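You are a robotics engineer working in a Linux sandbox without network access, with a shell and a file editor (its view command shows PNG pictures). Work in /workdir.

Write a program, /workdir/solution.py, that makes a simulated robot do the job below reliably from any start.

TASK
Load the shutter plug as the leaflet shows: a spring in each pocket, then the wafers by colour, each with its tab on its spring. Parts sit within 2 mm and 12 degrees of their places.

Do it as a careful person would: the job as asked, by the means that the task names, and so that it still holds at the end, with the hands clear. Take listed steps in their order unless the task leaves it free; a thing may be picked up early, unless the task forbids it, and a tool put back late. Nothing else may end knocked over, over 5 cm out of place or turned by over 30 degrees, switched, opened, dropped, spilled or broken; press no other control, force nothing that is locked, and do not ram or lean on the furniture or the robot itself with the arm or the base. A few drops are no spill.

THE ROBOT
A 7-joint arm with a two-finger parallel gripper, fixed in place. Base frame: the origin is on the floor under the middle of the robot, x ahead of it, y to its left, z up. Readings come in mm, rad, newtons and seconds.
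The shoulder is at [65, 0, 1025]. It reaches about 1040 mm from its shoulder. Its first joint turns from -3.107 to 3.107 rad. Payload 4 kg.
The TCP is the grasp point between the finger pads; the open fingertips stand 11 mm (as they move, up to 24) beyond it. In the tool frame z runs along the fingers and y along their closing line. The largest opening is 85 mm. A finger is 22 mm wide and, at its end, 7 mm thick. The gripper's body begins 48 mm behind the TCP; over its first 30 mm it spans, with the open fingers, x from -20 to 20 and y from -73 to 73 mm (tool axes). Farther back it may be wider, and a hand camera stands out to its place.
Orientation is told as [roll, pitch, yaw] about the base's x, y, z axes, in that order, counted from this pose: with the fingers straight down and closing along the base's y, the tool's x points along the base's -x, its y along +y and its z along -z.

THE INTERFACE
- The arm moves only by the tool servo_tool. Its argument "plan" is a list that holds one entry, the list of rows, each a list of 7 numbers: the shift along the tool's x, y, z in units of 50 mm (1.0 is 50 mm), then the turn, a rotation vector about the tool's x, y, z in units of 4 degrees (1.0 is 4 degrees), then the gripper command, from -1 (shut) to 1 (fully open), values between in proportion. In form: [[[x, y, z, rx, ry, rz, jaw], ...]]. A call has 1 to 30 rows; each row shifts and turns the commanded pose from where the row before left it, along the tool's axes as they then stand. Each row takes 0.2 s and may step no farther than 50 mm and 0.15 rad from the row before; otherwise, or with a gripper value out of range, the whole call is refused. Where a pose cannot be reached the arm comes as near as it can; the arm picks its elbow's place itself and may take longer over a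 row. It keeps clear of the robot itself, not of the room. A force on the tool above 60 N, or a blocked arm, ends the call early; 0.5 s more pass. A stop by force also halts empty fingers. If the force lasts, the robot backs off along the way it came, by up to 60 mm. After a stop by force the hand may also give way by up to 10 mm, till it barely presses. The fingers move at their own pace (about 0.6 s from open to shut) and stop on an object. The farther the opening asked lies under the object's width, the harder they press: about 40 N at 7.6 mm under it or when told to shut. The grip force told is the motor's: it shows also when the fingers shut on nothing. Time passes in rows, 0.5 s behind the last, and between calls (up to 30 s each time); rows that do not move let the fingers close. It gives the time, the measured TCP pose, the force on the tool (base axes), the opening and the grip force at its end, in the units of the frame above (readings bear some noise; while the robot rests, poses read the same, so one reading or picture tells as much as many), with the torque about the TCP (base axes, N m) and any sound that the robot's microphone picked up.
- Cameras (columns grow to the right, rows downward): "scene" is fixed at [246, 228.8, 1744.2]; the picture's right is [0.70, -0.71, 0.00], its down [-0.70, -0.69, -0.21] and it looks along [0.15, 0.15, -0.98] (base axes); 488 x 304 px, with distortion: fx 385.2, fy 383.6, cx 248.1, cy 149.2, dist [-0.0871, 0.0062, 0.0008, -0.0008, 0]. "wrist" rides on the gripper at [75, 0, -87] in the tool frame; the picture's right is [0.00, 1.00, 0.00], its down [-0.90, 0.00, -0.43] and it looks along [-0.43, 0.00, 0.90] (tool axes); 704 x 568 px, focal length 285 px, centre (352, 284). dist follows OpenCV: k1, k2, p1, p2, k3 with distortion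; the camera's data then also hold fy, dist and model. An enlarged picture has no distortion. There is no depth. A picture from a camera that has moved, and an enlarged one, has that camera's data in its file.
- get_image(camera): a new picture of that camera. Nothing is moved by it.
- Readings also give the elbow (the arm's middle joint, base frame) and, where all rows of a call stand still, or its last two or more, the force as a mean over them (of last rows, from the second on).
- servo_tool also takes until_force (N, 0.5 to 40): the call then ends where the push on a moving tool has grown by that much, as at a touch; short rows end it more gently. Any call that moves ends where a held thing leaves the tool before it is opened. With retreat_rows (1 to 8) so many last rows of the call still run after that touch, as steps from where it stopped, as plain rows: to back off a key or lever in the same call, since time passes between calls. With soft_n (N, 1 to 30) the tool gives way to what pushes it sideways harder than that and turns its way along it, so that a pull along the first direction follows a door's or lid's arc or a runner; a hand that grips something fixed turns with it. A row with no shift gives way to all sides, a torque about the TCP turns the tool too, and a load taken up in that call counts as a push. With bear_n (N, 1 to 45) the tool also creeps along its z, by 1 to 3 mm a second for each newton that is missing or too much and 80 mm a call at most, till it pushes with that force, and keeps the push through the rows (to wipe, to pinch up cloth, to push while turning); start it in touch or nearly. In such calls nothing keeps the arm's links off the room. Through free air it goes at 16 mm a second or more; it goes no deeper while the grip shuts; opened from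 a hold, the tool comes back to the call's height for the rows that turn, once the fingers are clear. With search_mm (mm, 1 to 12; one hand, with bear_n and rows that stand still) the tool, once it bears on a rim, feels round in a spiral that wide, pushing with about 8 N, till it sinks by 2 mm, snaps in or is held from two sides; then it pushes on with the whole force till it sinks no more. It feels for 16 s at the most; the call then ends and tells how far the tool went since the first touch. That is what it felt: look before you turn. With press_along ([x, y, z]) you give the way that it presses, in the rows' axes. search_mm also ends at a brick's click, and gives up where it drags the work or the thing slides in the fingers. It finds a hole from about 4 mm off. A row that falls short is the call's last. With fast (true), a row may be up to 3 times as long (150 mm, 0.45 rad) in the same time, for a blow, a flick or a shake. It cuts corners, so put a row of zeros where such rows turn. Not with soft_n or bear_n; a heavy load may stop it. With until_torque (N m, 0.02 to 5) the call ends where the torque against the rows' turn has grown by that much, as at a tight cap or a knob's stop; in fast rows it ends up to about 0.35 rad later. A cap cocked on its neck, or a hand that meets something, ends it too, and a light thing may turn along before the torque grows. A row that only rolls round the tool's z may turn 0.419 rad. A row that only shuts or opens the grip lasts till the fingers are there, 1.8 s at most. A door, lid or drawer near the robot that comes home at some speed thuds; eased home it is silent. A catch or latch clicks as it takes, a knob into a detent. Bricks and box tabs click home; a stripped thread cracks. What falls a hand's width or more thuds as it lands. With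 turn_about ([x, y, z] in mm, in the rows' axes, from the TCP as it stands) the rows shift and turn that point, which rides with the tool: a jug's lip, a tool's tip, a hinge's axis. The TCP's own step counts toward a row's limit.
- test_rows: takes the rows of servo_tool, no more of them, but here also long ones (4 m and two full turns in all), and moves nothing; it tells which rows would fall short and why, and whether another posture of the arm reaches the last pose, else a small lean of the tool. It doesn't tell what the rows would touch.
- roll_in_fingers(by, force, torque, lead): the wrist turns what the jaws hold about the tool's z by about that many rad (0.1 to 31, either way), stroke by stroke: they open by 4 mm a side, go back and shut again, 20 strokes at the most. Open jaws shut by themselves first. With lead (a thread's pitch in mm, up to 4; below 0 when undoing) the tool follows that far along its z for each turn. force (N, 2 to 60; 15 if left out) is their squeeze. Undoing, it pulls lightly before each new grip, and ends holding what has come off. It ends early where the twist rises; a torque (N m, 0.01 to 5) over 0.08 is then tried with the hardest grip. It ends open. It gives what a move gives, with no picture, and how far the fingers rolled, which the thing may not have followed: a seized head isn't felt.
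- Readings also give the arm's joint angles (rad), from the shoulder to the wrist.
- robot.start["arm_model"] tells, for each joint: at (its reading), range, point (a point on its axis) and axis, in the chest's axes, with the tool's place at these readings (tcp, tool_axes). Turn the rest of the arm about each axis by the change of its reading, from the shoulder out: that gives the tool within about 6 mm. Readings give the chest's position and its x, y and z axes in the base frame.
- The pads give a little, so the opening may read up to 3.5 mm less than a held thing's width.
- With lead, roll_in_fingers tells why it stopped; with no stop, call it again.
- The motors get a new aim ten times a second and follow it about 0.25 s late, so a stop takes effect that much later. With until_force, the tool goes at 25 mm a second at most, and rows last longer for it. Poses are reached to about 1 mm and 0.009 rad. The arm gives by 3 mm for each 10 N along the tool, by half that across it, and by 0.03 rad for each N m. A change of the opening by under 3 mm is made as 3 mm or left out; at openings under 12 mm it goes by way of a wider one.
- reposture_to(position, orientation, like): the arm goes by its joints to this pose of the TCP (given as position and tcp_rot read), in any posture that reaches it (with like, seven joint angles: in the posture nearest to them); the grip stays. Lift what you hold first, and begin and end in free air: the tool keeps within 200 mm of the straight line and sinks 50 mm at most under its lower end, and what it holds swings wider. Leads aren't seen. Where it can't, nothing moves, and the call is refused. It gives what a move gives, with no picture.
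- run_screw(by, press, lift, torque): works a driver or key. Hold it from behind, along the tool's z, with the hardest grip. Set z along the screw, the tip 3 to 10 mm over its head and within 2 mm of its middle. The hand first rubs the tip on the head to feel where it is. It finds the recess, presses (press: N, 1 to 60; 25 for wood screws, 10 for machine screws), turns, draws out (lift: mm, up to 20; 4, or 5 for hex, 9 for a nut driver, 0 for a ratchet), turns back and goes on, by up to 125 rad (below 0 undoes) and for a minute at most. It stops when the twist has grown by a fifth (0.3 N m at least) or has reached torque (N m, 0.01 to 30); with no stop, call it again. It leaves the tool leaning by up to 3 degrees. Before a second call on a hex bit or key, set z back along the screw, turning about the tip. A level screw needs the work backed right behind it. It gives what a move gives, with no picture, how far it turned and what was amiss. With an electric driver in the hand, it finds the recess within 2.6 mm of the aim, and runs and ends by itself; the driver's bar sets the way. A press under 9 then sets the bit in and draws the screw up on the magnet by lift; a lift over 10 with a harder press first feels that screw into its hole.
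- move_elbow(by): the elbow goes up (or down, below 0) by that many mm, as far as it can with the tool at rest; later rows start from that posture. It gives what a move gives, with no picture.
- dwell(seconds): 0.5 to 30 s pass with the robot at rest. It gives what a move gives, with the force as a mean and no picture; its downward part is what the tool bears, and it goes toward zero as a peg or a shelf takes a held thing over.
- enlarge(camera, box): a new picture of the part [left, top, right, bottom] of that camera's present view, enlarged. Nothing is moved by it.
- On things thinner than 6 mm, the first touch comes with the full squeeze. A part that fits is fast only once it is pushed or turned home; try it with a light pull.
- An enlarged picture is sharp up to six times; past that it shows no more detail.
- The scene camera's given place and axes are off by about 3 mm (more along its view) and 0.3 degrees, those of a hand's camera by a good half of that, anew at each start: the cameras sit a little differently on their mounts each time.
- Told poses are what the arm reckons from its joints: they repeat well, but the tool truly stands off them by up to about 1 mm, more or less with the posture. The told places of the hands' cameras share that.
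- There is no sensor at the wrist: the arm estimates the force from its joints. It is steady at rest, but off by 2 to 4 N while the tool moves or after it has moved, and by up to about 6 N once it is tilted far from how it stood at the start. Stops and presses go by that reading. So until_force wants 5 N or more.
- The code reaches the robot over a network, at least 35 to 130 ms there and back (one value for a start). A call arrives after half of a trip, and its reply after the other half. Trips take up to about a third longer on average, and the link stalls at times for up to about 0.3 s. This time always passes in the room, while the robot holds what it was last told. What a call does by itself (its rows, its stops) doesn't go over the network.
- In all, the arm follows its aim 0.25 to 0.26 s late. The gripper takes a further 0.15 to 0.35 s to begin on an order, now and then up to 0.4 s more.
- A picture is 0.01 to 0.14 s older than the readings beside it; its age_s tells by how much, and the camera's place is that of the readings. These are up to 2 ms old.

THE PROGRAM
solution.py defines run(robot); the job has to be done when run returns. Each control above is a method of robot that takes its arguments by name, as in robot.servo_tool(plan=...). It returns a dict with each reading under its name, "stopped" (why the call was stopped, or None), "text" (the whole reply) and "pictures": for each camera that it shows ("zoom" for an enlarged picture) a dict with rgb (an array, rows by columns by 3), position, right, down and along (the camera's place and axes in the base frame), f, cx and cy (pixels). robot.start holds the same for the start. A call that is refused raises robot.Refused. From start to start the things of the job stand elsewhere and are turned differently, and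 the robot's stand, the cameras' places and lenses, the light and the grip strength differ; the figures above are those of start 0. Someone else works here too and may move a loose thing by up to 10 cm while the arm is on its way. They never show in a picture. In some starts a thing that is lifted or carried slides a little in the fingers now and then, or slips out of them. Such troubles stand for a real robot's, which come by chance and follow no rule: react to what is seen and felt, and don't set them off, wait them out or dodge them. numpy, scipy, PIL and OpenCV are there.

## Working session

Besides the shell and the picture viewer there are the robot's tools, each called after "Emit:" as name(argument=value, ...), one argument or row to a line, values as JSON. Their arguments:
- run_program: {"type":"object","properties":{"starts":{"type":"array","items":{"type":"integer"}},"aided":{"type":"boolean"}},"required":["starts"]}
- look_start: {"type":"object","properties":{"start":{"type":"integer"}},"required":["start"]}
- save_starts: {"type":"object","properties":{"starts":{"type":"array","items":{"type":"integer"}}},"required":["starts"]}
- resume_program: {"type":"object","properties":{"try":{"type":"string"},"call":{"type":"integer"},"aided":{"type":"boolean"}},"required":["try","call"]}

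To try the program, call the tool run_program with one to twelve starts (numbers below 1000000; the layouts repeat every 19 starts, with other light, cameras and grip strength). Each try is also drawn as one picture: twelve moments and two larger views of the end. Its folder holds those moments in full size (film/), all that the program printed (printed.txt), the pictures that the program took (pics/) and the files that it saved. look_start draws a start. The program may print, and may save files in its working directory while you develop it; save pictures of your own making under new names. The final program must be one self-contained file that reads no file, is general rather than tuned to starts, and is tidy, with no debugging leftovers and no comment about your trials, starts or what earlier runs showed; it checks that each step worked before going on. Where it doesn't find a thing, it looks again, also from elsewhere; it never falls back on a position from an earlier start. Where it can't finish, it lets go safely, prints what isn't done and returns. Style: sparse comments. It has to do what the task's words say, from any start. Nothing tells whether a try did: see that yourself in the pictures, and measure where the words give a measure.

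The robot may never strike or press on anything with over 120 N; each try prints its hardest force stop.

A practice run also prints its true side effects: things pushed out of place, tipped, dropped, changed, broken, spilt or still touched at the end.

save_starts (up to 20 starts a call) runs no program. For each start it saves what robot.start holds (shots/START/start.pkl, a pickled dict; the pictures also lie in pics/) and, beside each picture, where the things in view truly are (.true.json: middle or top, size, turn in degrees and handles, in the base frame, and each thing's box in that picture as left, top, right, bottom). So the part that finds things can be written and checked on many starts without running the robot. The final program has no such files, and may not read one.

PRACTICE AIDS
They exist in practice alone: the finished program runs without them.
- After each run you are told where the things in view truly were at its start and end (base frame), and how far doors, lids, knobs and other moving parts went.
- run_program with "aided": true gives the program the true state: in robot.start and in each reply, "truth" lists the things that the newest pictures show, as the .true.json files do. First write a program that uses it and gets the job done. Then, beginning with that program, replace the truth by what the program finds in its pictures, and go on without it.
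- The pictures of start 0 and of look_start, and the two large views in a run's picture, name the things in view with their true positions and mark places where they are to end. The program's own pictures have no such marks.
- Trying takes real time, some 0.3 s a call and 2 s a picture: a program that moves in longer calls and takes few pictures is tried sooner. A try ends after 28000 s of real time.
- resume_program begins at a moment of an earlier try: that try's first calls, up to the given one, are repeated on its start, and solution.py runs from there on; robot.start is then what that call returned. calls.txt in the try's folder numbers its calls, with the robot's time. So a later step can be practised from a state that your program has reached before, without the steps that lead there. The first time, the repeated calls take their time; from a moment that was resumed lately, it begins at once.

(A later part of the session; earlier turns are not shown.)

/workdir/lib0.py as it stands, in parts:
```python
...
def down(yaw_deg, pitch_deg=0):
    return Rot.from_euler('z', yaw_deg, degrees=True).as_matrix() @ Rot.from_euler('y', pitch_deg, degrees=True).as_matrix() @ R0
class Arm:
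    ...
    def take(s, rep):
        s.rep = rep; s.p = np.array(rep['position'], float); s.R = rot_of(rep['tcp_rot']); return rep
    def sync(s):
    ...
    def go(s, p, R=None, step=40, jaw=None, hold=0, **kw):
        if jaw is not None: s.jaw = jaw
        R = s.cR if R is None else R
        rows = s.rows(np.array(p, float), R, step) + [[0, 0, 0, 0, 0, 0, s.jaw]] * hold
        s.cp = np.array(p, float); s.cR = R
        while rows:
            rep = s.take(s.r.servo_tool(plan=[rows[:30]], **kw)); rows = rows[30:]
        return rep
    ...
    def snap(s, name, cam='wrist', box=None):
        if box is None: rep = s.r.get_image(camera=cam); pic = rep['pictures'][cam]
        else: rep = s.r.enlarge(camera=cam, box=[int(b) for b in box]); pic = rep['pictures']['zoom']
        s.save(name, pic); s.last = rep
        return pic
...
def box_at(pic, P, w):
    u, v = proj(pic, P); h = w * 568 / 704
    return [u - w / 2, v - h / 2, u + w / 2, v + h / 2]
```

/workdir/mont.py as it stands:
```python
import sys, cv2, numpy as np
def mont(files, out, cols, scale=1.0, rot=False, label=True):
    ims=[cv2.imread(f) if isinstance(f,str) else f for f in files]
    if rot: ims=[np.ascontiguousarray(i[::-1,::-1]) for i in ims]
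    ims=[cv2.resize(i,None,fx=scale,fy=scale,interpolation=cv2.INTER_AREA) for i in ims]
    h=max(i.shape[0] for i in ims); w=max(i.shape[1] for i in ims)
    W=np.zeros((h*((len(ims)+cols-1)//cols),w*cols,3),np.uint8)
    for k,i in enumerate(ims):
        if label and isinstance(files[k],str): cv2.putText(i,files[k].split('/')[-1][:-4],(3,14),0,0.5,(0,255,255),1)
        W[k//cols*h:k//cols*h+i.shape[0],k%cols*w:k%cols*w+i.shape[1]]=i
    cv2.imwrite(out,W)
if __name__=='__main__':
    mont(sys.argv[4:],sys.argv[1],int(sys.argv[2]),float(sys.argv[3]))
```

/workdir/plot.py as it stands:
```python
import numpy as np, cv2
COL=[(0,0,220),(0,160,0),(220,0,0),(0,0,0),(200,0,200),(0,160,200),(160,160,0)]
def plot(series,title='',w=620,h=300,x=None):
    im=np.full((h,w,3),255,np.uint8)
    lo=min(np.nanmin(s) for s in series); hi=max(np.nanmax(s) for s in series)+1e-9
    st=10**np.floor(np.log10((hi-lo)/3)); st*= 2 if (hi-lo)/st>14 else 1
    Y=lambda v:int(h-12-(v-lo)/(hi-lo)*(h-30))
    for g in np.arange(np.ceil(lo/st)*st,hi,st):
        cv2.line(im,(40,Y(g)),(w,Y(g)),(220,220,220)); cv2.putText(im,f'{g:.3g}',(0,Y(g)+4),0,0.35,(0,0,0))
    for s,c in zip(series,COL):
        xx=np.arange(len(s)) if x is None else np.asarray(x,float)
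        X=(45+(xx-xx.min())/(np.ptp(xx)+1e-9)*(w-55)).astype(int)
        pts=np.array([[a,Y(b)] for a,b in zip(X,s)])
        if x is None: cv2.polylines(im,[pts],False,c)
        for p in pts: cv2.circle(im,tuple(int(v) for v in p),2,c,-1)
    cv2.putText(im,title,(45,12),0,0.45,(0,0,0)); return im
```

View /workdir/pics/m.png

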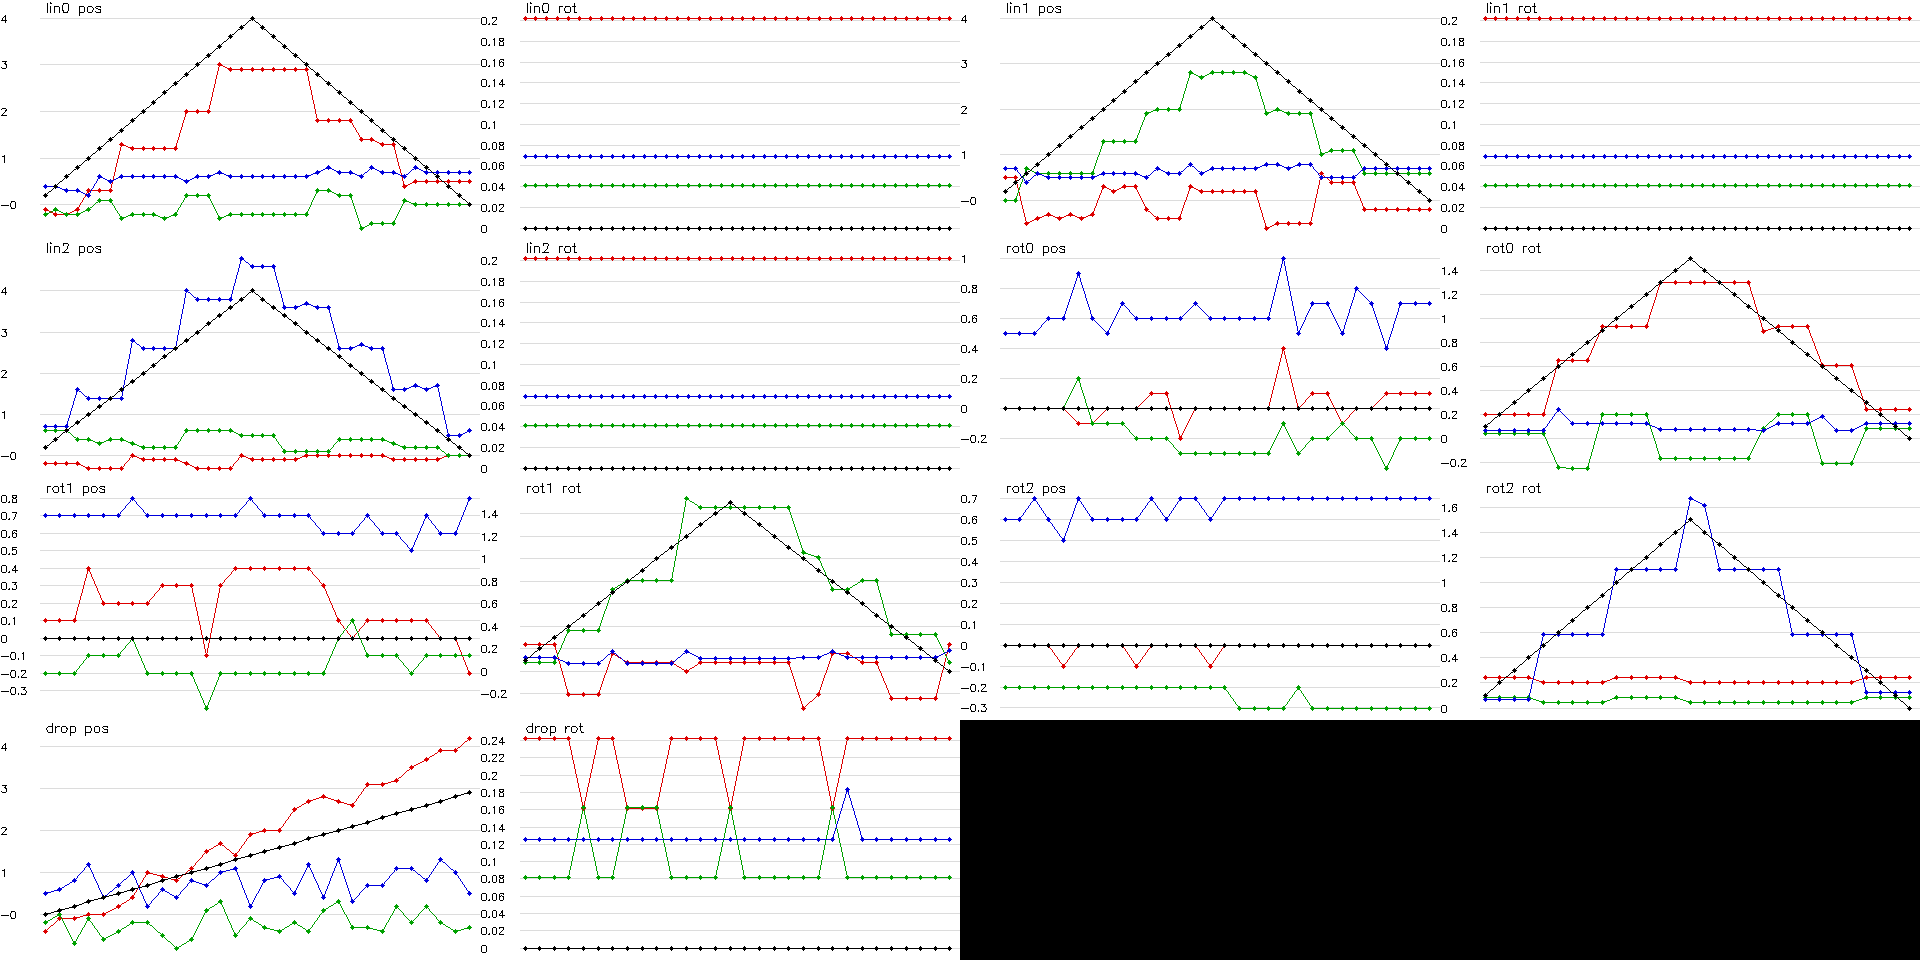

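```bash
cd /workdir; python3 -c "
import pickle
from lib0 import *
L=pickle.load(open('runs/007_start2/L.pkl','rb'))
R=down(-135);P=np.array([495,460,836.])
np.set_printoptions(precision=2,suppress=True)
for t in ['go','lin0','drop']:
    S=[l for l in L if l[0]==t]
    for l in S: print(t,R.T@(l[1]-P),R.T@(l[3]-P))
"
```

```text
go [0. 0. 0.] [-0.21  0.07  0.  ]
lin0 [0.14 0.14 0.  ] [-0.21  0.07 -0.4 ]
lin0 [0.28 0.28 0.  ] [-0.21 -0.07 -0.4 ]
lin0 [0.42 0.42 0.  ] [-0.28 -0.   -0.3 ]
lin0 [0.57 0.57 0.  ] [-0.21  0.07 -0.3 ]
lin0 [0.71 0.71 0.  ] [ 0.14  0.28 -0.2 ]
lin0 [0.85 0.85 0.  ] [ 0.28  0.14 -0.6 ]
lin0 [0.99 0.99 0.  ] [ 0.28  0.14 -0.5 ]
lin0 [1.13 1.13 0.  ] [ 0.71  1.13 -0.6 ]
lin0 [1.27 1.27 0.  ] [ 0.71  0.99 -0.6 ]
lin0 [1.41 1.41 0.  ] [ 0.71  0.99 -0.6 ]
lin0 [1.56 1.56 0.  ] [ 0.71  0.99 -0.6 ]
lin0 [1.7 1.7 0. ] [ 0.64  1.06 -0.6 ]
lin0 [1.84 1.84 0.  ] [ 0.71  0.99 -0.6 ]
lin0 [1.98 1.98 0.  ] [ 1.56  1.27 -0.5 ]
lin0 [2.12 2.12 0.  ] [ 1.56  1.27 -0.6 ]
lin0 [2.26 2.26 0.  ] [ 1.56  1.27 -0.6 ]
lin0 [2.4 2.4 0. ] [ 1.91  2.33 -0.7 ]
lin0 [2.55 2.55 0.  ] [ 1.91  2.19 -0.6 ]
lin0 [2.69 2.69 0.  ] [ 1.91  2.19 -0.6 ]
lin0 [2.83 2.83 0.  ] [ 1.91  2.19 -0.6 ]
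lin0 [2.69 2.69 0.  ] [ 1.91  2.19 -0.6 ]
lin0 [2.55 2.55 0.  ] [ 1.91  2.19 -0.6 ]
lin0 [2.4 2.4 0. ] [ 1.91  2.19 -0.6 ]
lin0 [2.26 2.26 0.  ] [ 1.91  2.19 -0.6 ]
lin0 [2.12 2.12 0.  ] [ 1.91  2.19 -0.6 ]
lin0 [1.98 1.98 0.  ] [ 1.48  1.06 -0.7 ]
lin0 [1.84 1.84 0.  ] [ 1.48  1.06 -0.8 ]
lin0 [1.7 1.7 0. ] [ 1.41  1.13 -0.7 ]
lin0 [1.56 1.56 0.  ] [ 1.41  1.13 -0.7 ]
lin0 [1.41 1.41 0.  ] [ 0.64  1.34 -0.6 ]
lin0 [1.27 1.27 0.  ] [ 0.71  1.27 -0.8 ]
lin0 [1.13 1.13 0.  ] [ 0.64  1.2  -0.7 ]
lin0 [0.99 0.99 0.  ] [ 0.64  1.2  -0.7 ]
lin0 [0.85 0.85 0.  ] [ 0.35  0.21 -0.6 ]
lin0 [0.71 0.71 0.  ] [ 0.35  0.35 -0.8 ]
lin0 [0.57 0.57 0.  ] [ 0.35  0.35 -0.7 ]
lin0 [0.42 0.42 0.  ] [ 0.35  0.35 -0.7 ]
lin0 [0.28 0.28 0.  ] [ 0.35  0.35 -0.7 ]
lin0 [0.14 0.14 0.  ] [ 0.35  0.35 -0.7 ]
lin0 [0. 0. 0.] [ 0.35  0.35 -0.7 ]
drop [0. 0. 0.] [-0.42 -0.14 -0.5 ]
drop [0.07 0.07 0.  ] [-0.07 -0.07 -0.6 ]
drop [0.14 0.14 0.  ] [-0.57  0.42 -0.8 ]
drop [0.21 0.21 0.  ] [-0.07  0.07 -1.2 ]
drop [0.28 0.28 0.  ] [-0.42  0.42 -0.4 ]
drop [0.35 0.35 0.  ] [-0.14  0.42 -0.7 ]
drop [0.42 0.42 0.  ] [ 0.14  0.42 -1.  ]
drop [0.49 0.49 0.  ] [ 0.57  0.85 -0.2 ]
drop [0.57 0.57 0.  ] [ 0.28  0.99 -0.6 ]
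drop [0.64 0.64 0.  ] [-0.    1.13 -0.4 ]
drop [0.71 0.71 0.  ] [ 0.35  1.2  -0.8 ]
drop [0.78 0.78 0.  ] [ 1.13  0.99 -0.7 ]
drop [0.85 0.85 0.  ] [ 1.41  0.99 -1.  ]
drop [0.92 0.92 0.  ] [ 0.64  1.34 -1.1 ]
drop [0.99 0.99 0.  ] [ 1.27  1.41 -0.2 ]
drop [1.06 1.06 0.  ] [ 1.2   1.63 -0.8 ]
drop [1.13 1.13 0.  ] [ 1.13  1.7  -0.9 ]
drop [1.2 1.2 0. ] [ 1.63  1.91 -0.5 ]
drop [1.27 1.27 0.  ] [ 1.63  2.19 -1.2 ]
drop [1.34 1.34 0.  ] [ 2.05  1.91 -0.4 ]
drop [1.41 1.41 0.  ] [ 2.12  1.7  -1.3 ]
drop [1.48 1.48 0.  ] [ 1.63  2.05 -0.3 ]
drop [1.56 1.56 0.  ] [ 1.98  2.4  -0.7 ]
drop [1.63 1.63 0.  ] [ 1.91  2.47 -0.7 ]
drop [1.7 1.7 0. ] [ 2.4   2.12 -1.1 ]
drop [1.77 1.77 0.  ] [ 2.33  2.62 -1.1 ]
drop [1.84 1.84 0.  ] [ 2.76  2.47 -0.8 ]
drop [1.91 1.91 0.  ] [ 2.62  2.9  -1.3 ]
drop [1.98 1.98 0.  ] [ 2.47  3.04 -1.  ]
drop [2.05 2.05 0.  ] [ 2.76  3.18 -0.5 ]
```

```bash
cd /workdir; python3 mont.py pics/m.png 3 0.9 runs/006_start2/{pl0,pl2,pl4,pl6,fz-1_1,fz0_1}.png
```

```text
(no output)
```

View /workdir/pics/m.png

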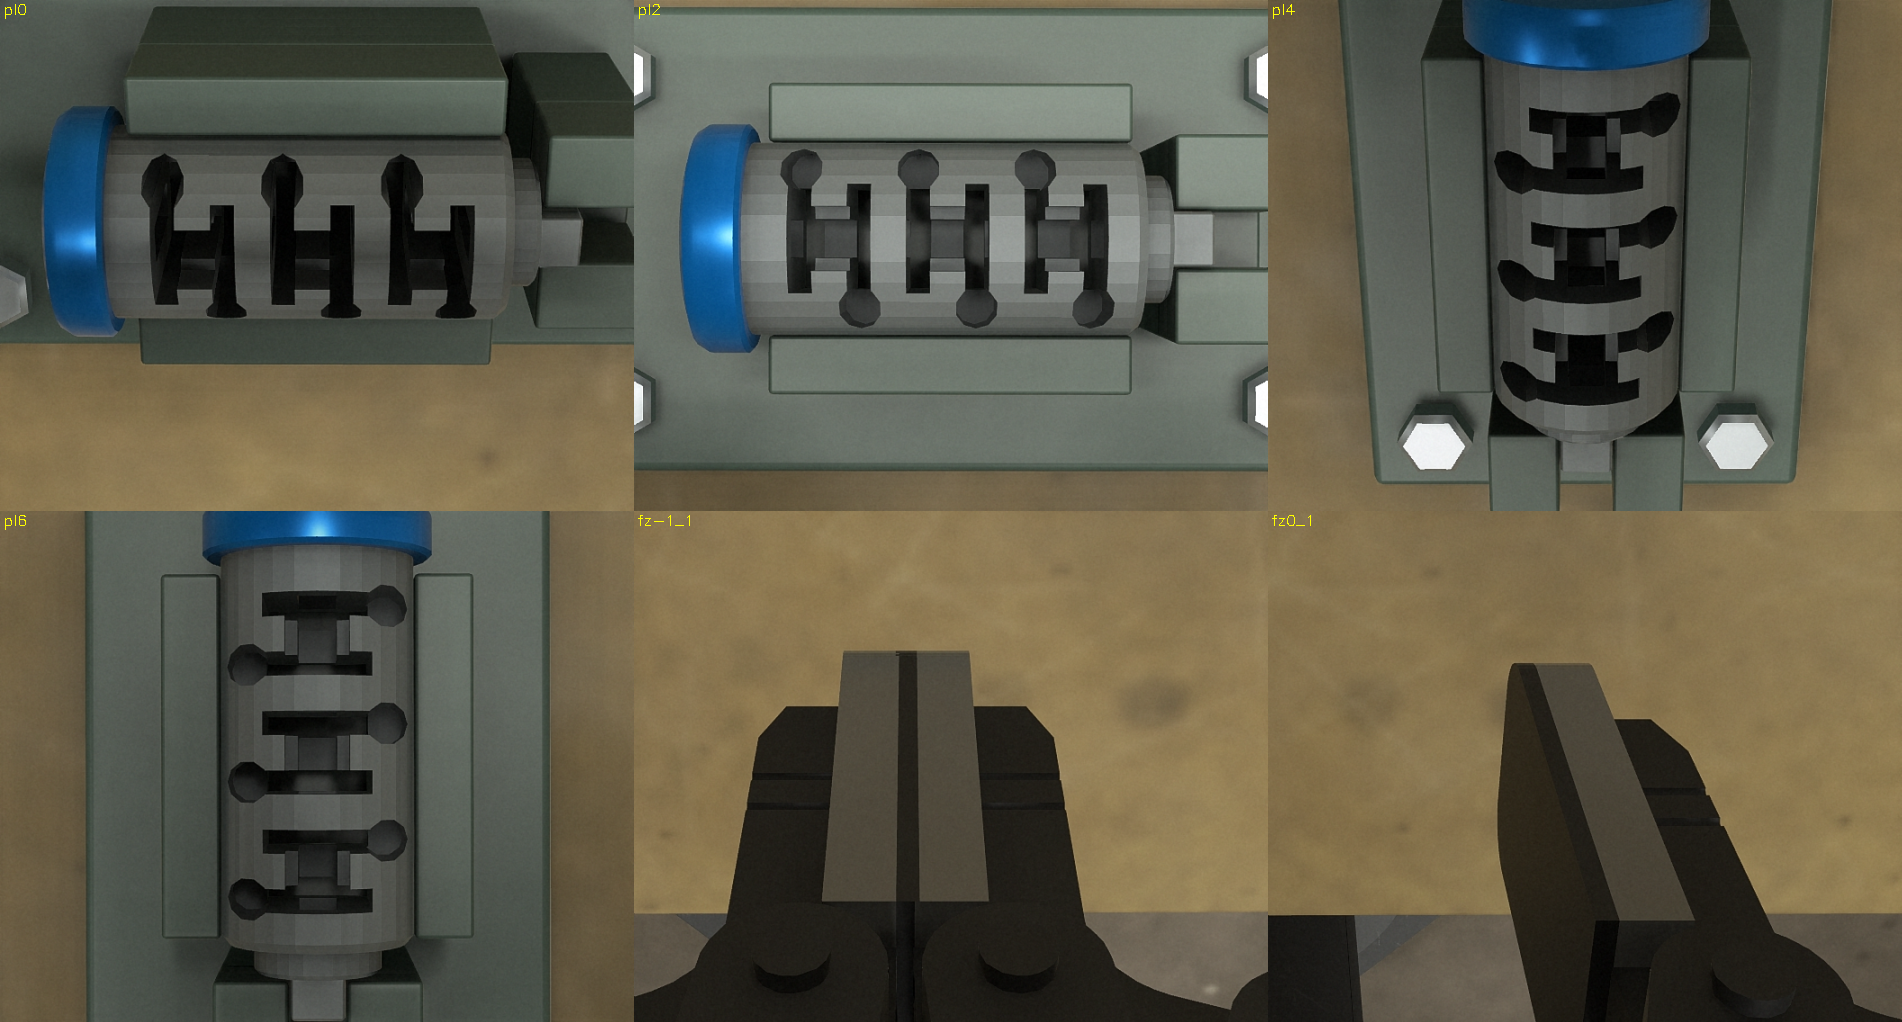

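```bash
cd /workdir; cat > fit0.py <<'EOF'
import numpy as np, cv2, pickle
from scipy.ndimage import map_coordinates, gaussian_filter1d
from scipy.optimize import least_squares
from lib0 import *
def load(f): return pickle.load(open(f,'rb'))
def camR(pic):
    M=np.stack([pic['right'],pic['down'],pic['along']],1); u,_,v=np.linalg.svd(M); return u@v
def pj(pic,Pc): return np.stack([pic['cx']+pic['f']*Pc[:,0]/Pc[:,2]-0.5,pic['cy']+pic['f']*Pc[:,1]/Pc[:,2]-0.5],1)
def plug_model(g):
    pitch,w,L,py,pr,r=g
    P=[];N=[]
    Z=lambda y:np.sqrt(r*r-y*y)
    def add(x,y,nx,ny):
        P.append([x,y,Z(y)]); N.append([x+nx*.05,y+ny*.05,Z(y+ny*.05)])
    for i in range(6):
        X=(i-2.5)*pitch; s=1 if i%2==0 else -1
        for y in np.arange(-5.5,5.3,0.5):
            add(X-s*w/2,s*y,-s,0)
            if abs(y)>3.9: add(X+s*w/2,s*y,s,0)
        for x in (-.7,-.35,0,.35,.7): add(X+x,-s*L/2,0,-s)
        for a in np.radians(np.arange(-130,131,10)):
            add(X+pr*np.sin(a),s*(py+pr*np.cos(a)),np.sin(a),s*np.cos(a))
    return np.array(P),np.array(N)
def edges(img,uv,n,span,pol=1):
    t=np.arange(-span,span+.01,0.5)
    S=uv[:,None]+n[:,None]*t[None,:,None]
    tt=np.stack([-n[:,1],n[:,0]],1)
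    v=sum(map_coordinates(img,[S[...,1]+k*tt[:,None,1],S[...,0]+k*tt[:,None,0]],order=1,mode='nearest') for k in(-1,0,1))/3
    d=gaussian_filter1d(v,2,axis=1,order=1,mode='nearest')*2
    d=d*pol if pol is not None else abs(d)
    k=np.clip(d.argmax(1),1,len(t)-2); i=np.arange(len(k))
    a,b,c=d[i,k-1],d[i,k],d[i,k+1]
    off=t[k]+0.5*np.clip(0.5*(a-c)/np.minimum(a-2*b+c,-1e-9),-1,1)
    return off,b
def draw(pic,uv,s=2,col=(0,0,255),im=None):
    if im is None: im=cv2.resize(pic['rgb'][...,::-1],None,fx=s,fy=s,interpolation=cv2.INTER_CUBIC)
    for u,v in uv: cv2.circle(im,(int(round(((u+.5)*s-.5)*16)),int(round(((v+.5)*s-.5)*16))),16,col,-1,cv2.LINE_AA,4)
    return im
G0=[6.5,2.6,12.1,7.8,2.3,11.0]
def fit_plug(pic,Rp,tp,g=G0,free_rot=False):
    img=pic['rgb'].astype(float).mean(2); Rc=camR(pic)
    P,N=plug_model(g)
    def cam(x,P):
        Rr=Rot.from_rotvec(x[3:6] if free_rot else [0,0,x[5]]).as_matrix()
        return pj(pic,((P@Rp.T)@Rr.T+tp+x[:3]-pic['position'])@Rc)
    x=np.zeros(6)
    gy,gx=np.gradient(cv2.GaussianBlur(img,(0,0),2))
    uv=cam(x,P); n=cam(x,N)-uv; n/=np.linalg.norm(n,axis=1)[:,None]
    best=None
    for du in range(-60,61,2):
        q=np.clip((uv[None]+np.stack([np.full(61,du),np.arange(-60,61,2)],1)[:,None]).round().astype(int),0,[703,567])
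        sc=np.clip(gx[q[...,1],q[...,0]]*n[:,0]+gy[q[...,1],q[...,0]]*n[:,1],-5,5).sum(1)
        if best is None or sc.max()>best[0]: best=(sc.max(),du,-60+2*sc.argmax())
    D=(tp+[0,0,10]-pic['position'])@pic['along']
    x[:3]=(best[1]*pic['right']+best[2]*pic['down'])*D/pic['f']
    for span in (8,5,3,3):
        uv=cam(x,P); n=cam(x,N)-uv
        tg=np.roll(uv,-1,0)-uv
        n/=np.linalg.norm(n,axis=1)[:,None]
        off,b=edges(img,uv,n,span); ok=b>3
        tgt=uv+n*off[:,None]
        r=least_squares(lambda x:((cam(x,P)-tgt)*n).sum(1)[ok],x,loss='cauchy',f_scale=0.7); x=r.x
    return x,tgt,n,ok,cam,np.median(abs(r.fun))
EOF
python3 -c "
from fit0 import *
np.set_printoptions(precision=3,suppress=True)
Rp=Rot.from_euler('z',-45,degrees=True).as_matrix(); tp=np.array([495,460,776.])
D=[]
for k in [0,1,2,3,4,5,6,7,14,15]:
    pic=load(f'runs/006_start2/pl{k}.pkl')
    x,tgt,n,ok,cam,e=fit_plug(pic,Rp,tp)
    print(k,Rp.T@x[:3],np.degrees(x[5]),ok.sum(),e)
    D.append((pic,x,tgt,n,ok))
    if k==0: cv2.imwrite('pics/m.png',draw(pic,cam(x,plug_model(G0)[0]))[250:800,200:1200])
def res(p):
    g=[6.5,*p[:5]]; P,_=plug_model(g); out=[]
    for i,(pic,x,tgt,n,ok) in enumerate(D):
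        y=p[5+4*i:9+4*i]
        uv=pj(pic,((P@Rp.T)@Rot.from_rotvec([0,0,y[3]]).as_matrix().T+tp+y[:3]-pic['position'])@camR(pic))
        out.append(((uv-tgt)*n).sum(1)[ok])
    return np.concatenate(out)
r=least_squares(res,np.concatenate([G0[1:]]+[d[1][[0,1,2,5]] for d in D]),loss='cauchy',f_scale=0.5)
print(r.x[:5],np.median(abs(r.fun)))
"
```

```text
0 [-0.569  2.481  0.662] 0.059669948557858205 347 0.13885131082466404
1 [-0.581  2.602  0.553] 0.061818934180395864 348 0.13711830594351837
2 [-0.478  2.475  1.837] 0.0712588971276852 366 0.1554583411568944
3 [-0.404  2.518  1.797] 0.06379858046419382 366 0.11510464488255528
4 [-2.272 -0.135  0.763] 0.047373189023813544 366 0.17805441410136957
5 [-2.075 -0.303  0.755] 0.03095737499614419 366 0.17194802416548968
6 [-1.804 -0.196  1.515] 0.06749872942240741 366 0.12369080874731336
7 [-1.946 -0.256  1.517] 0.057539215639087087 366 0.1139743246587766
14 [ 0.209 -2.03   0.453] 0.036845991674786555 347 0.16411811611609964
15 [ 0.473 -2.203  0.296] 0.026752879200510973 347 0.16143035806366335
[ 2.609 12.07   7.785  2.301 11.18 ] 0.12435089092766857
```

View /workdir/pics/m.png

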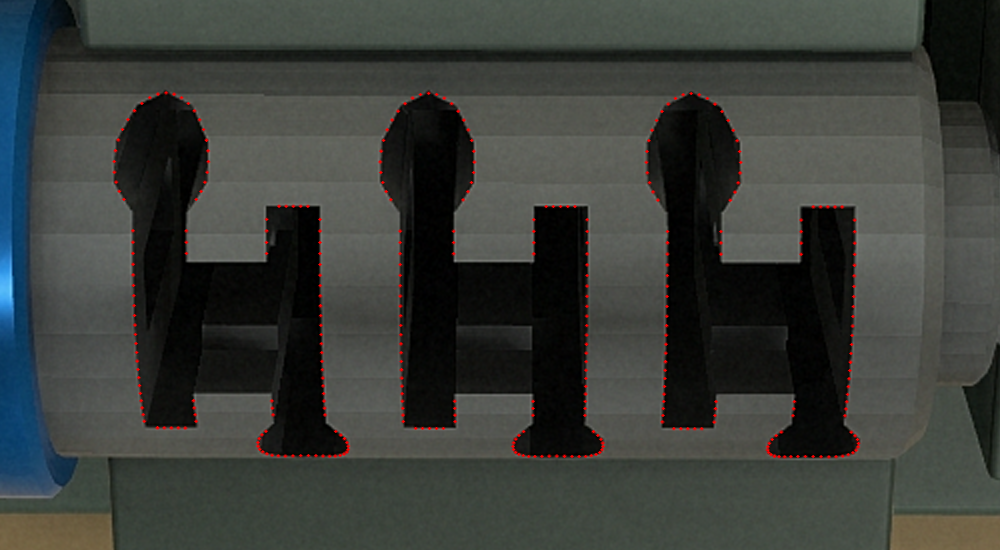

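```bash
cd /workdir; cat lib0.py > solution.py; cat >> solution.py <<'EOF'
import sys
def run(robot):
    sys.stdout = open('log.txt', 'w', buffering=1)
    a = Arm(robot)
    L = []
    plug = np.array([495., 460, 776])
    def show(tag, pic=True):
        r = a.rep
        z = None
        if pic:
            z = robot.enlarge(camera='wrist', box=[292, 180, 412, 276])['pictures']['zoom']
        L.append((tag, a.cp.copy(), a.cR.copy(), a.p.copy(), a.R.copy(), r['joint angles'], r['contact_force'], z, r['t']))
    a.take(robot.reposture_to(position=[400, 380, 1020], orientation=[0, 0, -np.pi / 4], like=[0.8, 0.4, 0, 1.4, 0, 1.35, 1.55]))
    a.cp = np.array([400., 380, 1020]); a.cR = down(-45)
    P = np.array([505., 470, 826]); R = down(-135)
    a.go(P, R, hold=3); show('go')
    for d in list(np.arange(1, 16) * 0.25) + list(np.arange(14, -1, -1) * 0.25):
        a.go(P + R @ [0, d, 0]); show('y')
    for d in list(np.arange(1, 9) * 1.0):
        a.go(P + R @ [0, 0, d]); show('z')
    a.go(P)
    for d in list(np.arange(1, 16) * 0.25) + list(np.arange(14, -1, -1) * 0.25):
        a.go(P + R @ [d, 0, 0]); show('x', False)
    for name, kw in (('until', dict(until_force=10)), ('soft', dict(soft_n=10)), ('about', dict(turn_about=[0, 0, 30])), ('fast', dict(fast=True)), ('hold', dict(hold=8))):
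        for d in list(np.arange(1, 13) * 0.25) + list(np.arange(11, -1, -1) * 0.25):
            a.go(P + R @ [0, d, 0], **kw); show(name, False)
    pickle.dump(L, open('L.pkl', 'wb'))
EOF
```

```text
(no output)
```

Emit:
run_program(
  starts=[2],
)

```text
start 2: the program ran to its end; ended at 198 s after 230 calls; force stops 0; side effects: none; picture: runs/008_start2/film.png
truly, at the start (base frame, mm): brass wafer middle [642.0, 374.0, 763.0], turned -68.0 degrees; steel wafer middle [662.0, 322.0, 763.0], turned -68.0 degrees; steel wafer middle [652.0, 348.0, 763.0], turned -68.0 degrees; brass wafer middle [631.0, 400.0, 763.0], turned -68.0 degrees
truly, at the end (base frame, mm): wafer spring middle [257.0, 573.0, 746.0], turned 16.0 degrees; wafer spring middle [273.0, 561.0, 746.0], turned -167.0 degrees; brass wafer middle [642.0, 374.0, 763.0], turned -68.0 degrees; wafer spring middle [332.0, 518.0, 746.0], turned -1.0 degrees; wafer spring middle [409.0, 619.0, 746.0], turned -115.0 degrees; steel wafer middle [652.0, 348.0, 763.0], turned -68.0 degrees; wafer spring middle [423.0, 559.0, 746.0], turned -174.0 degrees; brass wafer middle [631.0, 400.0, 763.0], turned -68.0 degrees; shutter plug middle [495.0, 460.0, 776.0], turned -45.0 degrees; spring holder middle [354.0, 559.0, 750.0], turned -45.0 degrees; wafer holder middle [656.0, 334.0, 749.0], turned -68.0 degrees; leaflet middle [759.0, 594.0, 873.0], turned -24.0 degrees
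```

```bash
cd /workdir; python3 -c "
from plot import *; from mont import *; from fit0 import *
np.set_printoptions(precision=2,suppress=True,linewidth=200)
L=pickle.load(open('runs/008_start2/L.pkl','rb'))
ims=[];R=down(-135);P=np.array([505,470,826.])
Rp=Rot.from_euler('z',-45,degrees=True).as_matrix(); tp=np.array([495,460,776.])
for t in ['y','z','x','until','soft','about','fast','hold']:
    S=[l for l in L if l[0]==t]
    c=(np.array([l[1] for l in S])-P)@R; p=(np.array([l[3] for l in S])-P)@R
    if t=='z': p=p-c; c=c*0
    ims.append(plot([*p.T,c.sum(1)],t+' pos',480,280))
    if S[0][7] is not None:
        X=np.array([fit_plug(l[7],Rp,tp)[0][:3] for l in S])@R
        ims.append(plot([*(X-X.mean(0)).T],t+' plug as seen',480,280))
        if t=='y':
          for l,a,b in list(zip(S,c,p))[:16]: print(a,b,(np.array(l[5])*1000).astype(int), l[7]['position'], (l[7]['along']*1e4).round(),l[6])
mont(ims,'pics/m.png',4)
"
```

```text
[-0.    0.25  0.  ] [-0.35 -0.21  0.4 ] [ 955 1018  372  953 -337 1225  154] [558.  522.7 913. ] [-3052. -3048. -9022.] [-1.5, 0.8, -0.4]
[-0.   0.5  0. ] [-0.14  1.27  0.3 ] [ 953 1018  372  953 -337 1225  154] [559.  522.2 913.2] [-3057. -3047. -9020.] [-1.8, 0.5, -1.0]
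[-0.    0.75  0.  ] [-0.14  1.13  0.4 ] [ 953 1018  372  953 -337 1225  154] [558.9 522.2 913.1] [-3058. -3048. -9020.] [-1.9, 0.4, -1.0]
[-0.  1.  0.] [-0.14  1.13  0.3 ] [ 953 1018  372  953 -337 1225  154] [558.9 522.2 913.1] [-3057. -3048. -9020.] [-1.9, 0.3, -1.0]
[-0.    1.25  0.  ] [-0.14  1.13  0.3 ] [ 953 1018  372  953 -337 1225  154] [558.9 522.2 913.1] [-3057. -3048. -9020.] [-1.7, 0.5, -1.1]
[-0.   1.5  0. ] [0.21 2.33 0.5 ] [ 951 1018  372  951 -337 1225  155] [559.6 521.3 913.3] [-3057. -3049. -9020.] [-1.8, 0.1, -0.7]
[-0.    1.75  0.  ] [0.07 2.19 0.7 ] [ 951 1018  372  951 -337 1225  155] [559.5 521.4 913.2] [-3057. -3050. -9020.] [-1.9, 0.2, -0.6]
[-0.  2.  0.] [0.21 2.19 0.6 ] [ 951 1018  372  951 -337 1225  155] [559.5 521.4 913.2] [-3057. -3050. -9020.] [-1.9, 0.0, -0.7]
[-0.    2.25  0.  ] [0.21 2.19 0.6 ] [ 951 1018  372  951 -337 1225  155] [559.6 521.4 913.3] [-3057. -3050. -9020.] [-2.0, 0.1, -0.7]
[-0.   2.5  0. ] [0.07 3.18 0.5 ] [ 949 1018  372  951 -337 1225  157] [560.6 520.8 913.3] [-3053. -3052. -9020.] [-1.5, 0.3, -0.7]
[-0.    2.75  0.  ] [0.07 3.18 0.7 ] [ 949 1018  372  951 -337 1225  157] [560.4 520.9 913.2] [-3054. -3053. -9020.] [-1.6, 0.3, -0.6]
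[-0.  3.  0.] [0.07 3.18 0.6 ] [ 949 1018  372  951 -337 1225  157] [560.4 520.9 913.3] [-3053. -3053. -9020.] [-1.5, 0.4, -0.7]
[-0.    3.25  0.  ] [0.07 3.18 0.6 ] [ 949 1018  372  951 -337 1225  157] [560.4 520.9 913.2] [-3053. -3053. -9020.] [-1.6, 0.3, -0.6]
[-0.   3.5  0. ] [0.14 4.24 0.3 ] [ 948 1018  372  951 -337 1227  159] [561.1 520.3 913.3] [-3053. -3051. -9020.] [-1.6, 0.5, -0.6]
[-0.    3.75  0.  ] [0.14 4.38 0.4 ] [ 948 1018  372  949 -337 1227  159] [561.  520.4 913.1] [-3054. -3051. -9020.] [-1.7, 0.6, -0.5]
[-0.   3.5  0. ] [0.14 4.38 0.4 ] [ 948 1018  372  951 -337 1227  159] [561.  520.4 913.2] [-3054. -3051. -9020.] [-1.6, 0.6, -0.6]
numpy/_core/fromnumeric.py:3860: RuntimeWarning: Mean of empty slice.
  return _methods._mean(a, axis=axis, dtype=dtype,
numpy/_core/_methods.py:144: RuntimeWarning: invalid value encountered in scalar divide
  ret = ret.dtype.type(ret / rcount)
```

View /workdir/pics/m.png

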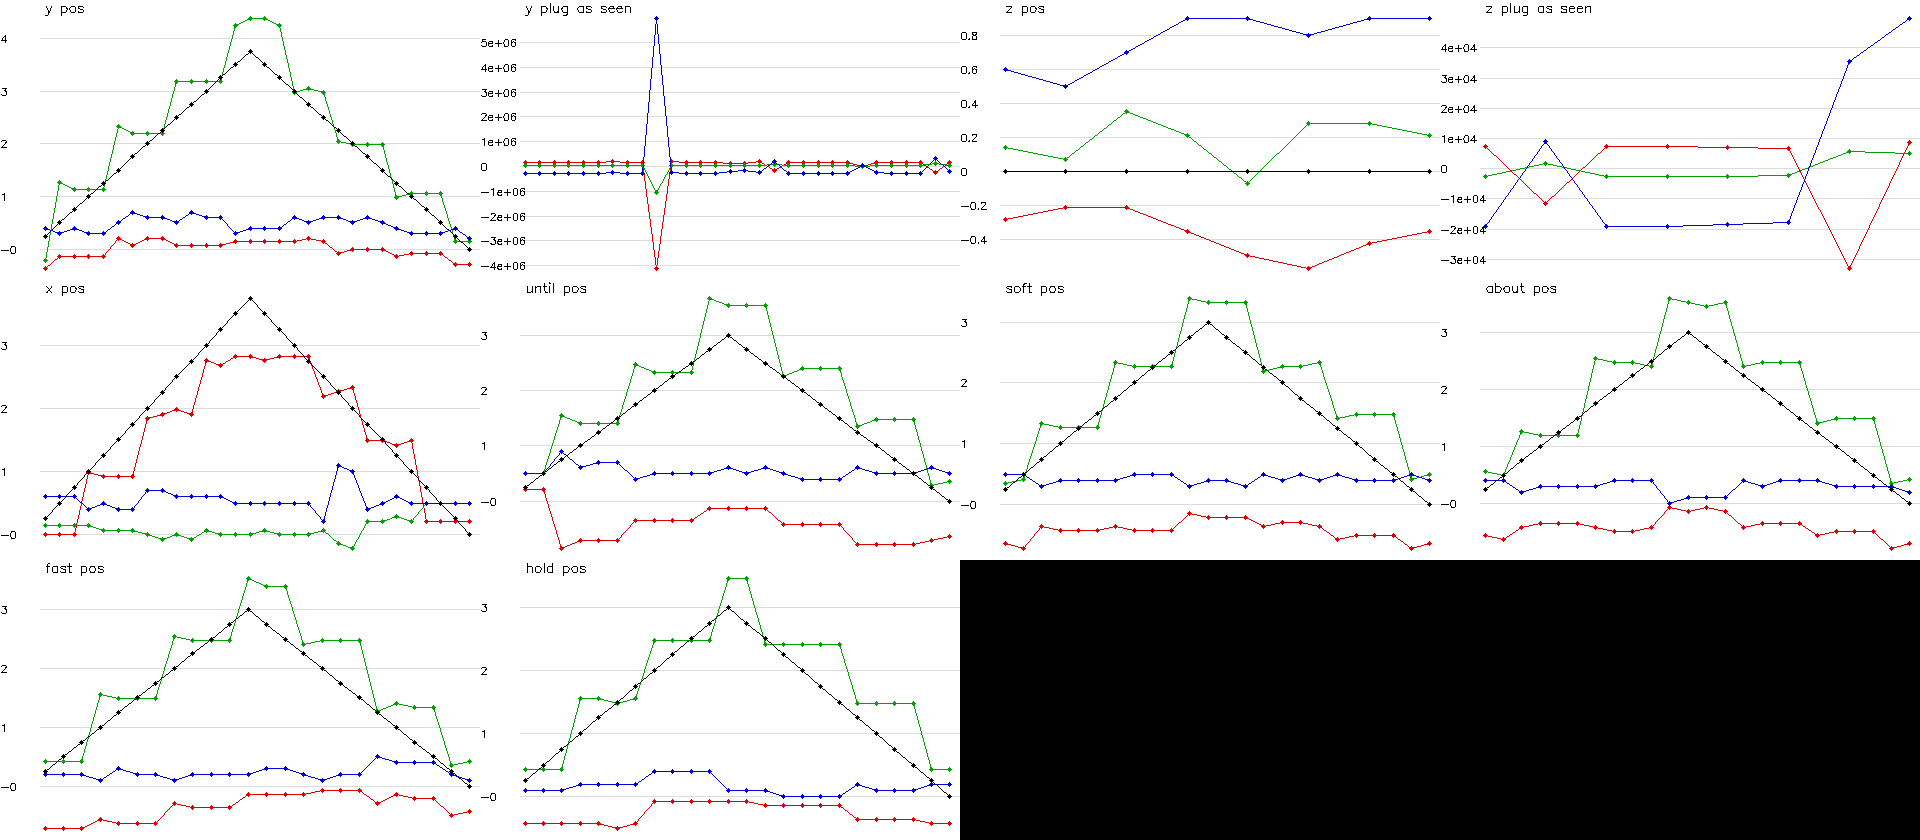

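```bash
cd /workdir; python3 -c "
from plot import *; from mont import *; from fit0 import *
L=pickle.load(open('runs/008_start2/L.pkl','rb'))
mont([L[0][7]['rgb'][...,::-1].copy(),L[35][7]['rgb'][...,::-1].copy()],'pics/m.png',2,0.5)
"
```

```text
(no output)
```

View /workdir/pics/m.png

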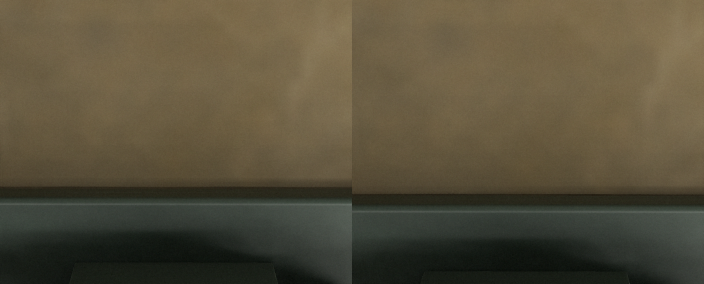

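```bash
cd /workdir; cat lib0.py > solution.py; cat >> solution.py <<'EOF'
import sys
def run(robot):
    sys.stdout = open('log.txt', 'w', buffering=1)
    a = Arm(robot)
    L = []
    plug = np.array([495., 460, 776])
    box = None
    def show(tag, pic=True):
        r = a.rep
        z = None
        if pic:
            z = robot.enlarge(camera='wrist', box=box)['pictures']['zoom']
        L.append((tag, a.cp.copy(), a.cR.copy(), a.p.copy(), a.R.copy(), r['joint angles'], r['contact_force'], z, r['t']))
    def rows(rr, **kw):
        a.take(robot.servo_tool(plan=[[[r[0] / 50, r[1] / 50, r[2] / 50, r[3] / 4, r[4] / 4, r[5] / 4, a.jaw] for r in rr]], **kw))
    a.take(robot.reposture_to(position=[400, 380, 1020], orientation=[0, 0, -np.pi / 4], like=[0.8, 0.4, 0, 1.4, 0, 1.35, 1.55]))
    a.cp = np.array([400., 380, 1020]); a.cR = down(-45)
    P = np.array([495., 460, 836]); R = down(-135)
    a.go(P, R, hold=3)
    box = [int(v) for v in box_at(a.snap('w'), plug + [0, 0, 5], 130)]
    for d in list(np.arange(1, 6)) + list(np.arange(4, -1, -1)):
        a.go(P + R @ [0, d, 0]); show('y')
    for d in list(np.arange(1, 6)) + list(np.arange(4, -1, -1)):
        a.go(P + R @ [d, 0, 0]); show('x')
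    for d in list(np.arange(1, 16) * 1.0):
        a.go(P + R @ [0, 0, d]); show('z')
    a.go(P)
    for k in range(12):
        rows([[0, 0, 0, 0, 0, 6], [1, 0, 0, 0, 0, 0], [0, 0, 0, 0, 0, -6], [-1, 0, 0, 0, 0, 0], [0] * 6, [0] * 6]); show('yawY', False)
    for k in range(12):
        rows([[0, 0, 0, 0, 0, -6], [0, 1, 0, 0, 0, 0], [0, 0, 0, 0, 0, 6], [0, -1, 0, 0, 0, 0], [0] * 6, [0] * 6]); show('yawX', False)
    for k in range(12):
        rows([[0, 0, 0, 1, 0, 0], [0, 0, -6, 0, 0, 0], [0, 0, 0, -1, 0, 0]] + [[0, 0, 2, 0, 0, 0]] * 3 + [[0] * 6] * 2); show('tiltY', False)
    for k in range(12):
        rows([[0, 0, -6, 0, 0, 0], [0] * 6, [0] * 6] + [[0, 0, 1, 0, 0, 0]] * 6 + [[0] * 6] * 2); show('updown', False)
    for k in range(12):
        rows([[0, 0, 0, 0.5 if k < 6 else -0.5, 0, 0]] + [[0] * 6] * 2); show('rx', k % 2 == 0)
    for k in range(12):
        rows([[0, 0, 0, 0, 0.5 if k < 6 else -0.5, 0]] + [[0] * 6] * 2); show('ry', k % 2 == 0)
    pickle.dump(L, open('L.pkl', 'wb'))
EOF
```

```text
(no output)
```

Emit:
run_program(
  starts=[2],
)

```text
start 2: the program ran to its end; ended at 172 s after 158 calls; force stops 0; side effects: none; picture: runs/009_start2/film.png
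truly, at the start (base frame, mm): brass wafer middle [642.0, 374.0, 763.0], turned -68.0 degrees; steel wafer middle [662.0, 322.0, 763.0], turned -68.0 degrees; steel wafer middle [652.0, 348.0, 763.0], turned -68.0 degrees; brass wafer middle [631.0, 400.0, 763.0], turned -68.0 degrees
truly, at the end (base frame, mm): wafer spring middle [257.0, 573.0, 746.0], turned 16.0 degrees; wafer spring middle [273.0, 561.0, 746.0], turned -167.0 degrees; brass wafer middle [642.0, 374.0, 763.0], turned -68.0 degrees; wafer spring middle [332.0, 518.0, 746.0], turned -1.0 degrees; steel wafer middle [662.0, 322.0, 763.0], turned -68.0 degrees; wafer spring middle [409.0, 619.0, 746.0], turned -115.0 degrees; steel wafer middle [652.0, 348.0, 763.0], turned -68.0 degrees; wafer spring middle [423.0, 559.0, 746.0], turned -174.0 degrees; brass wafer middle [631.0, 400.0, 763.0], turned -68.0 degrees; shutter plug middle [495.0, 460.0, 776.0], turned -45.0 degrees; spring holder middle [354.0, 559.0, 750.0], turned -45.0 degrees; wafer holder middle [656.0, 334.0, 749.0], turned -68.0 degrees; leaflet middle [759.0, 594.0, 873.0], turned -24.0 degrees
```

```bash
cd /workdir; python3 -c "
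from plot import *; from mont import *; from fit0 import *
np.set_printoptions(precision=2,suppress=True,linewidth=200)
L=pickle.load(open('runs/009_start2/L.pkl','rb'))
ims=[];R=down(-135);P=np.array([495,460,836.])
Rp=Rot.from_euler('z',-45,degrees=True).as_matrix(); tp=np.array([495,460,776.])
for t in ['y','x','z','yawY','yawX','tiltY','updown','rx','ry']:
    S=[l for l in L if l[0]==t]
    c=(np.array([l[1] for l in S])-P)@R; p=(np.array([l[3] for l in S])-P)@R
    ims.append(plot([*(p-c).T],t+' pos err',480,240))
    if S[0][7] is not None:
        X=np.array([fit_plug(l[7],Rp,tp)[0][:3] for l in S if l[7] is not None])@R
        ims.append(plot([*(X-X.mean(0)).T],t+' plug as seen',480,240)); print(t,X.mean(0))
mont(ims,'pics/m.png',4)
"
```

```text
y [ 2.41 -0.63 -0.7 ]
x [ 2.44 -0.62 -0.73]
z [ 2.46 -0.63 -0.78]
rx [ 2.56 -0.61 -0.76]
ry [ 2.46 -0.69 -0.76]
```

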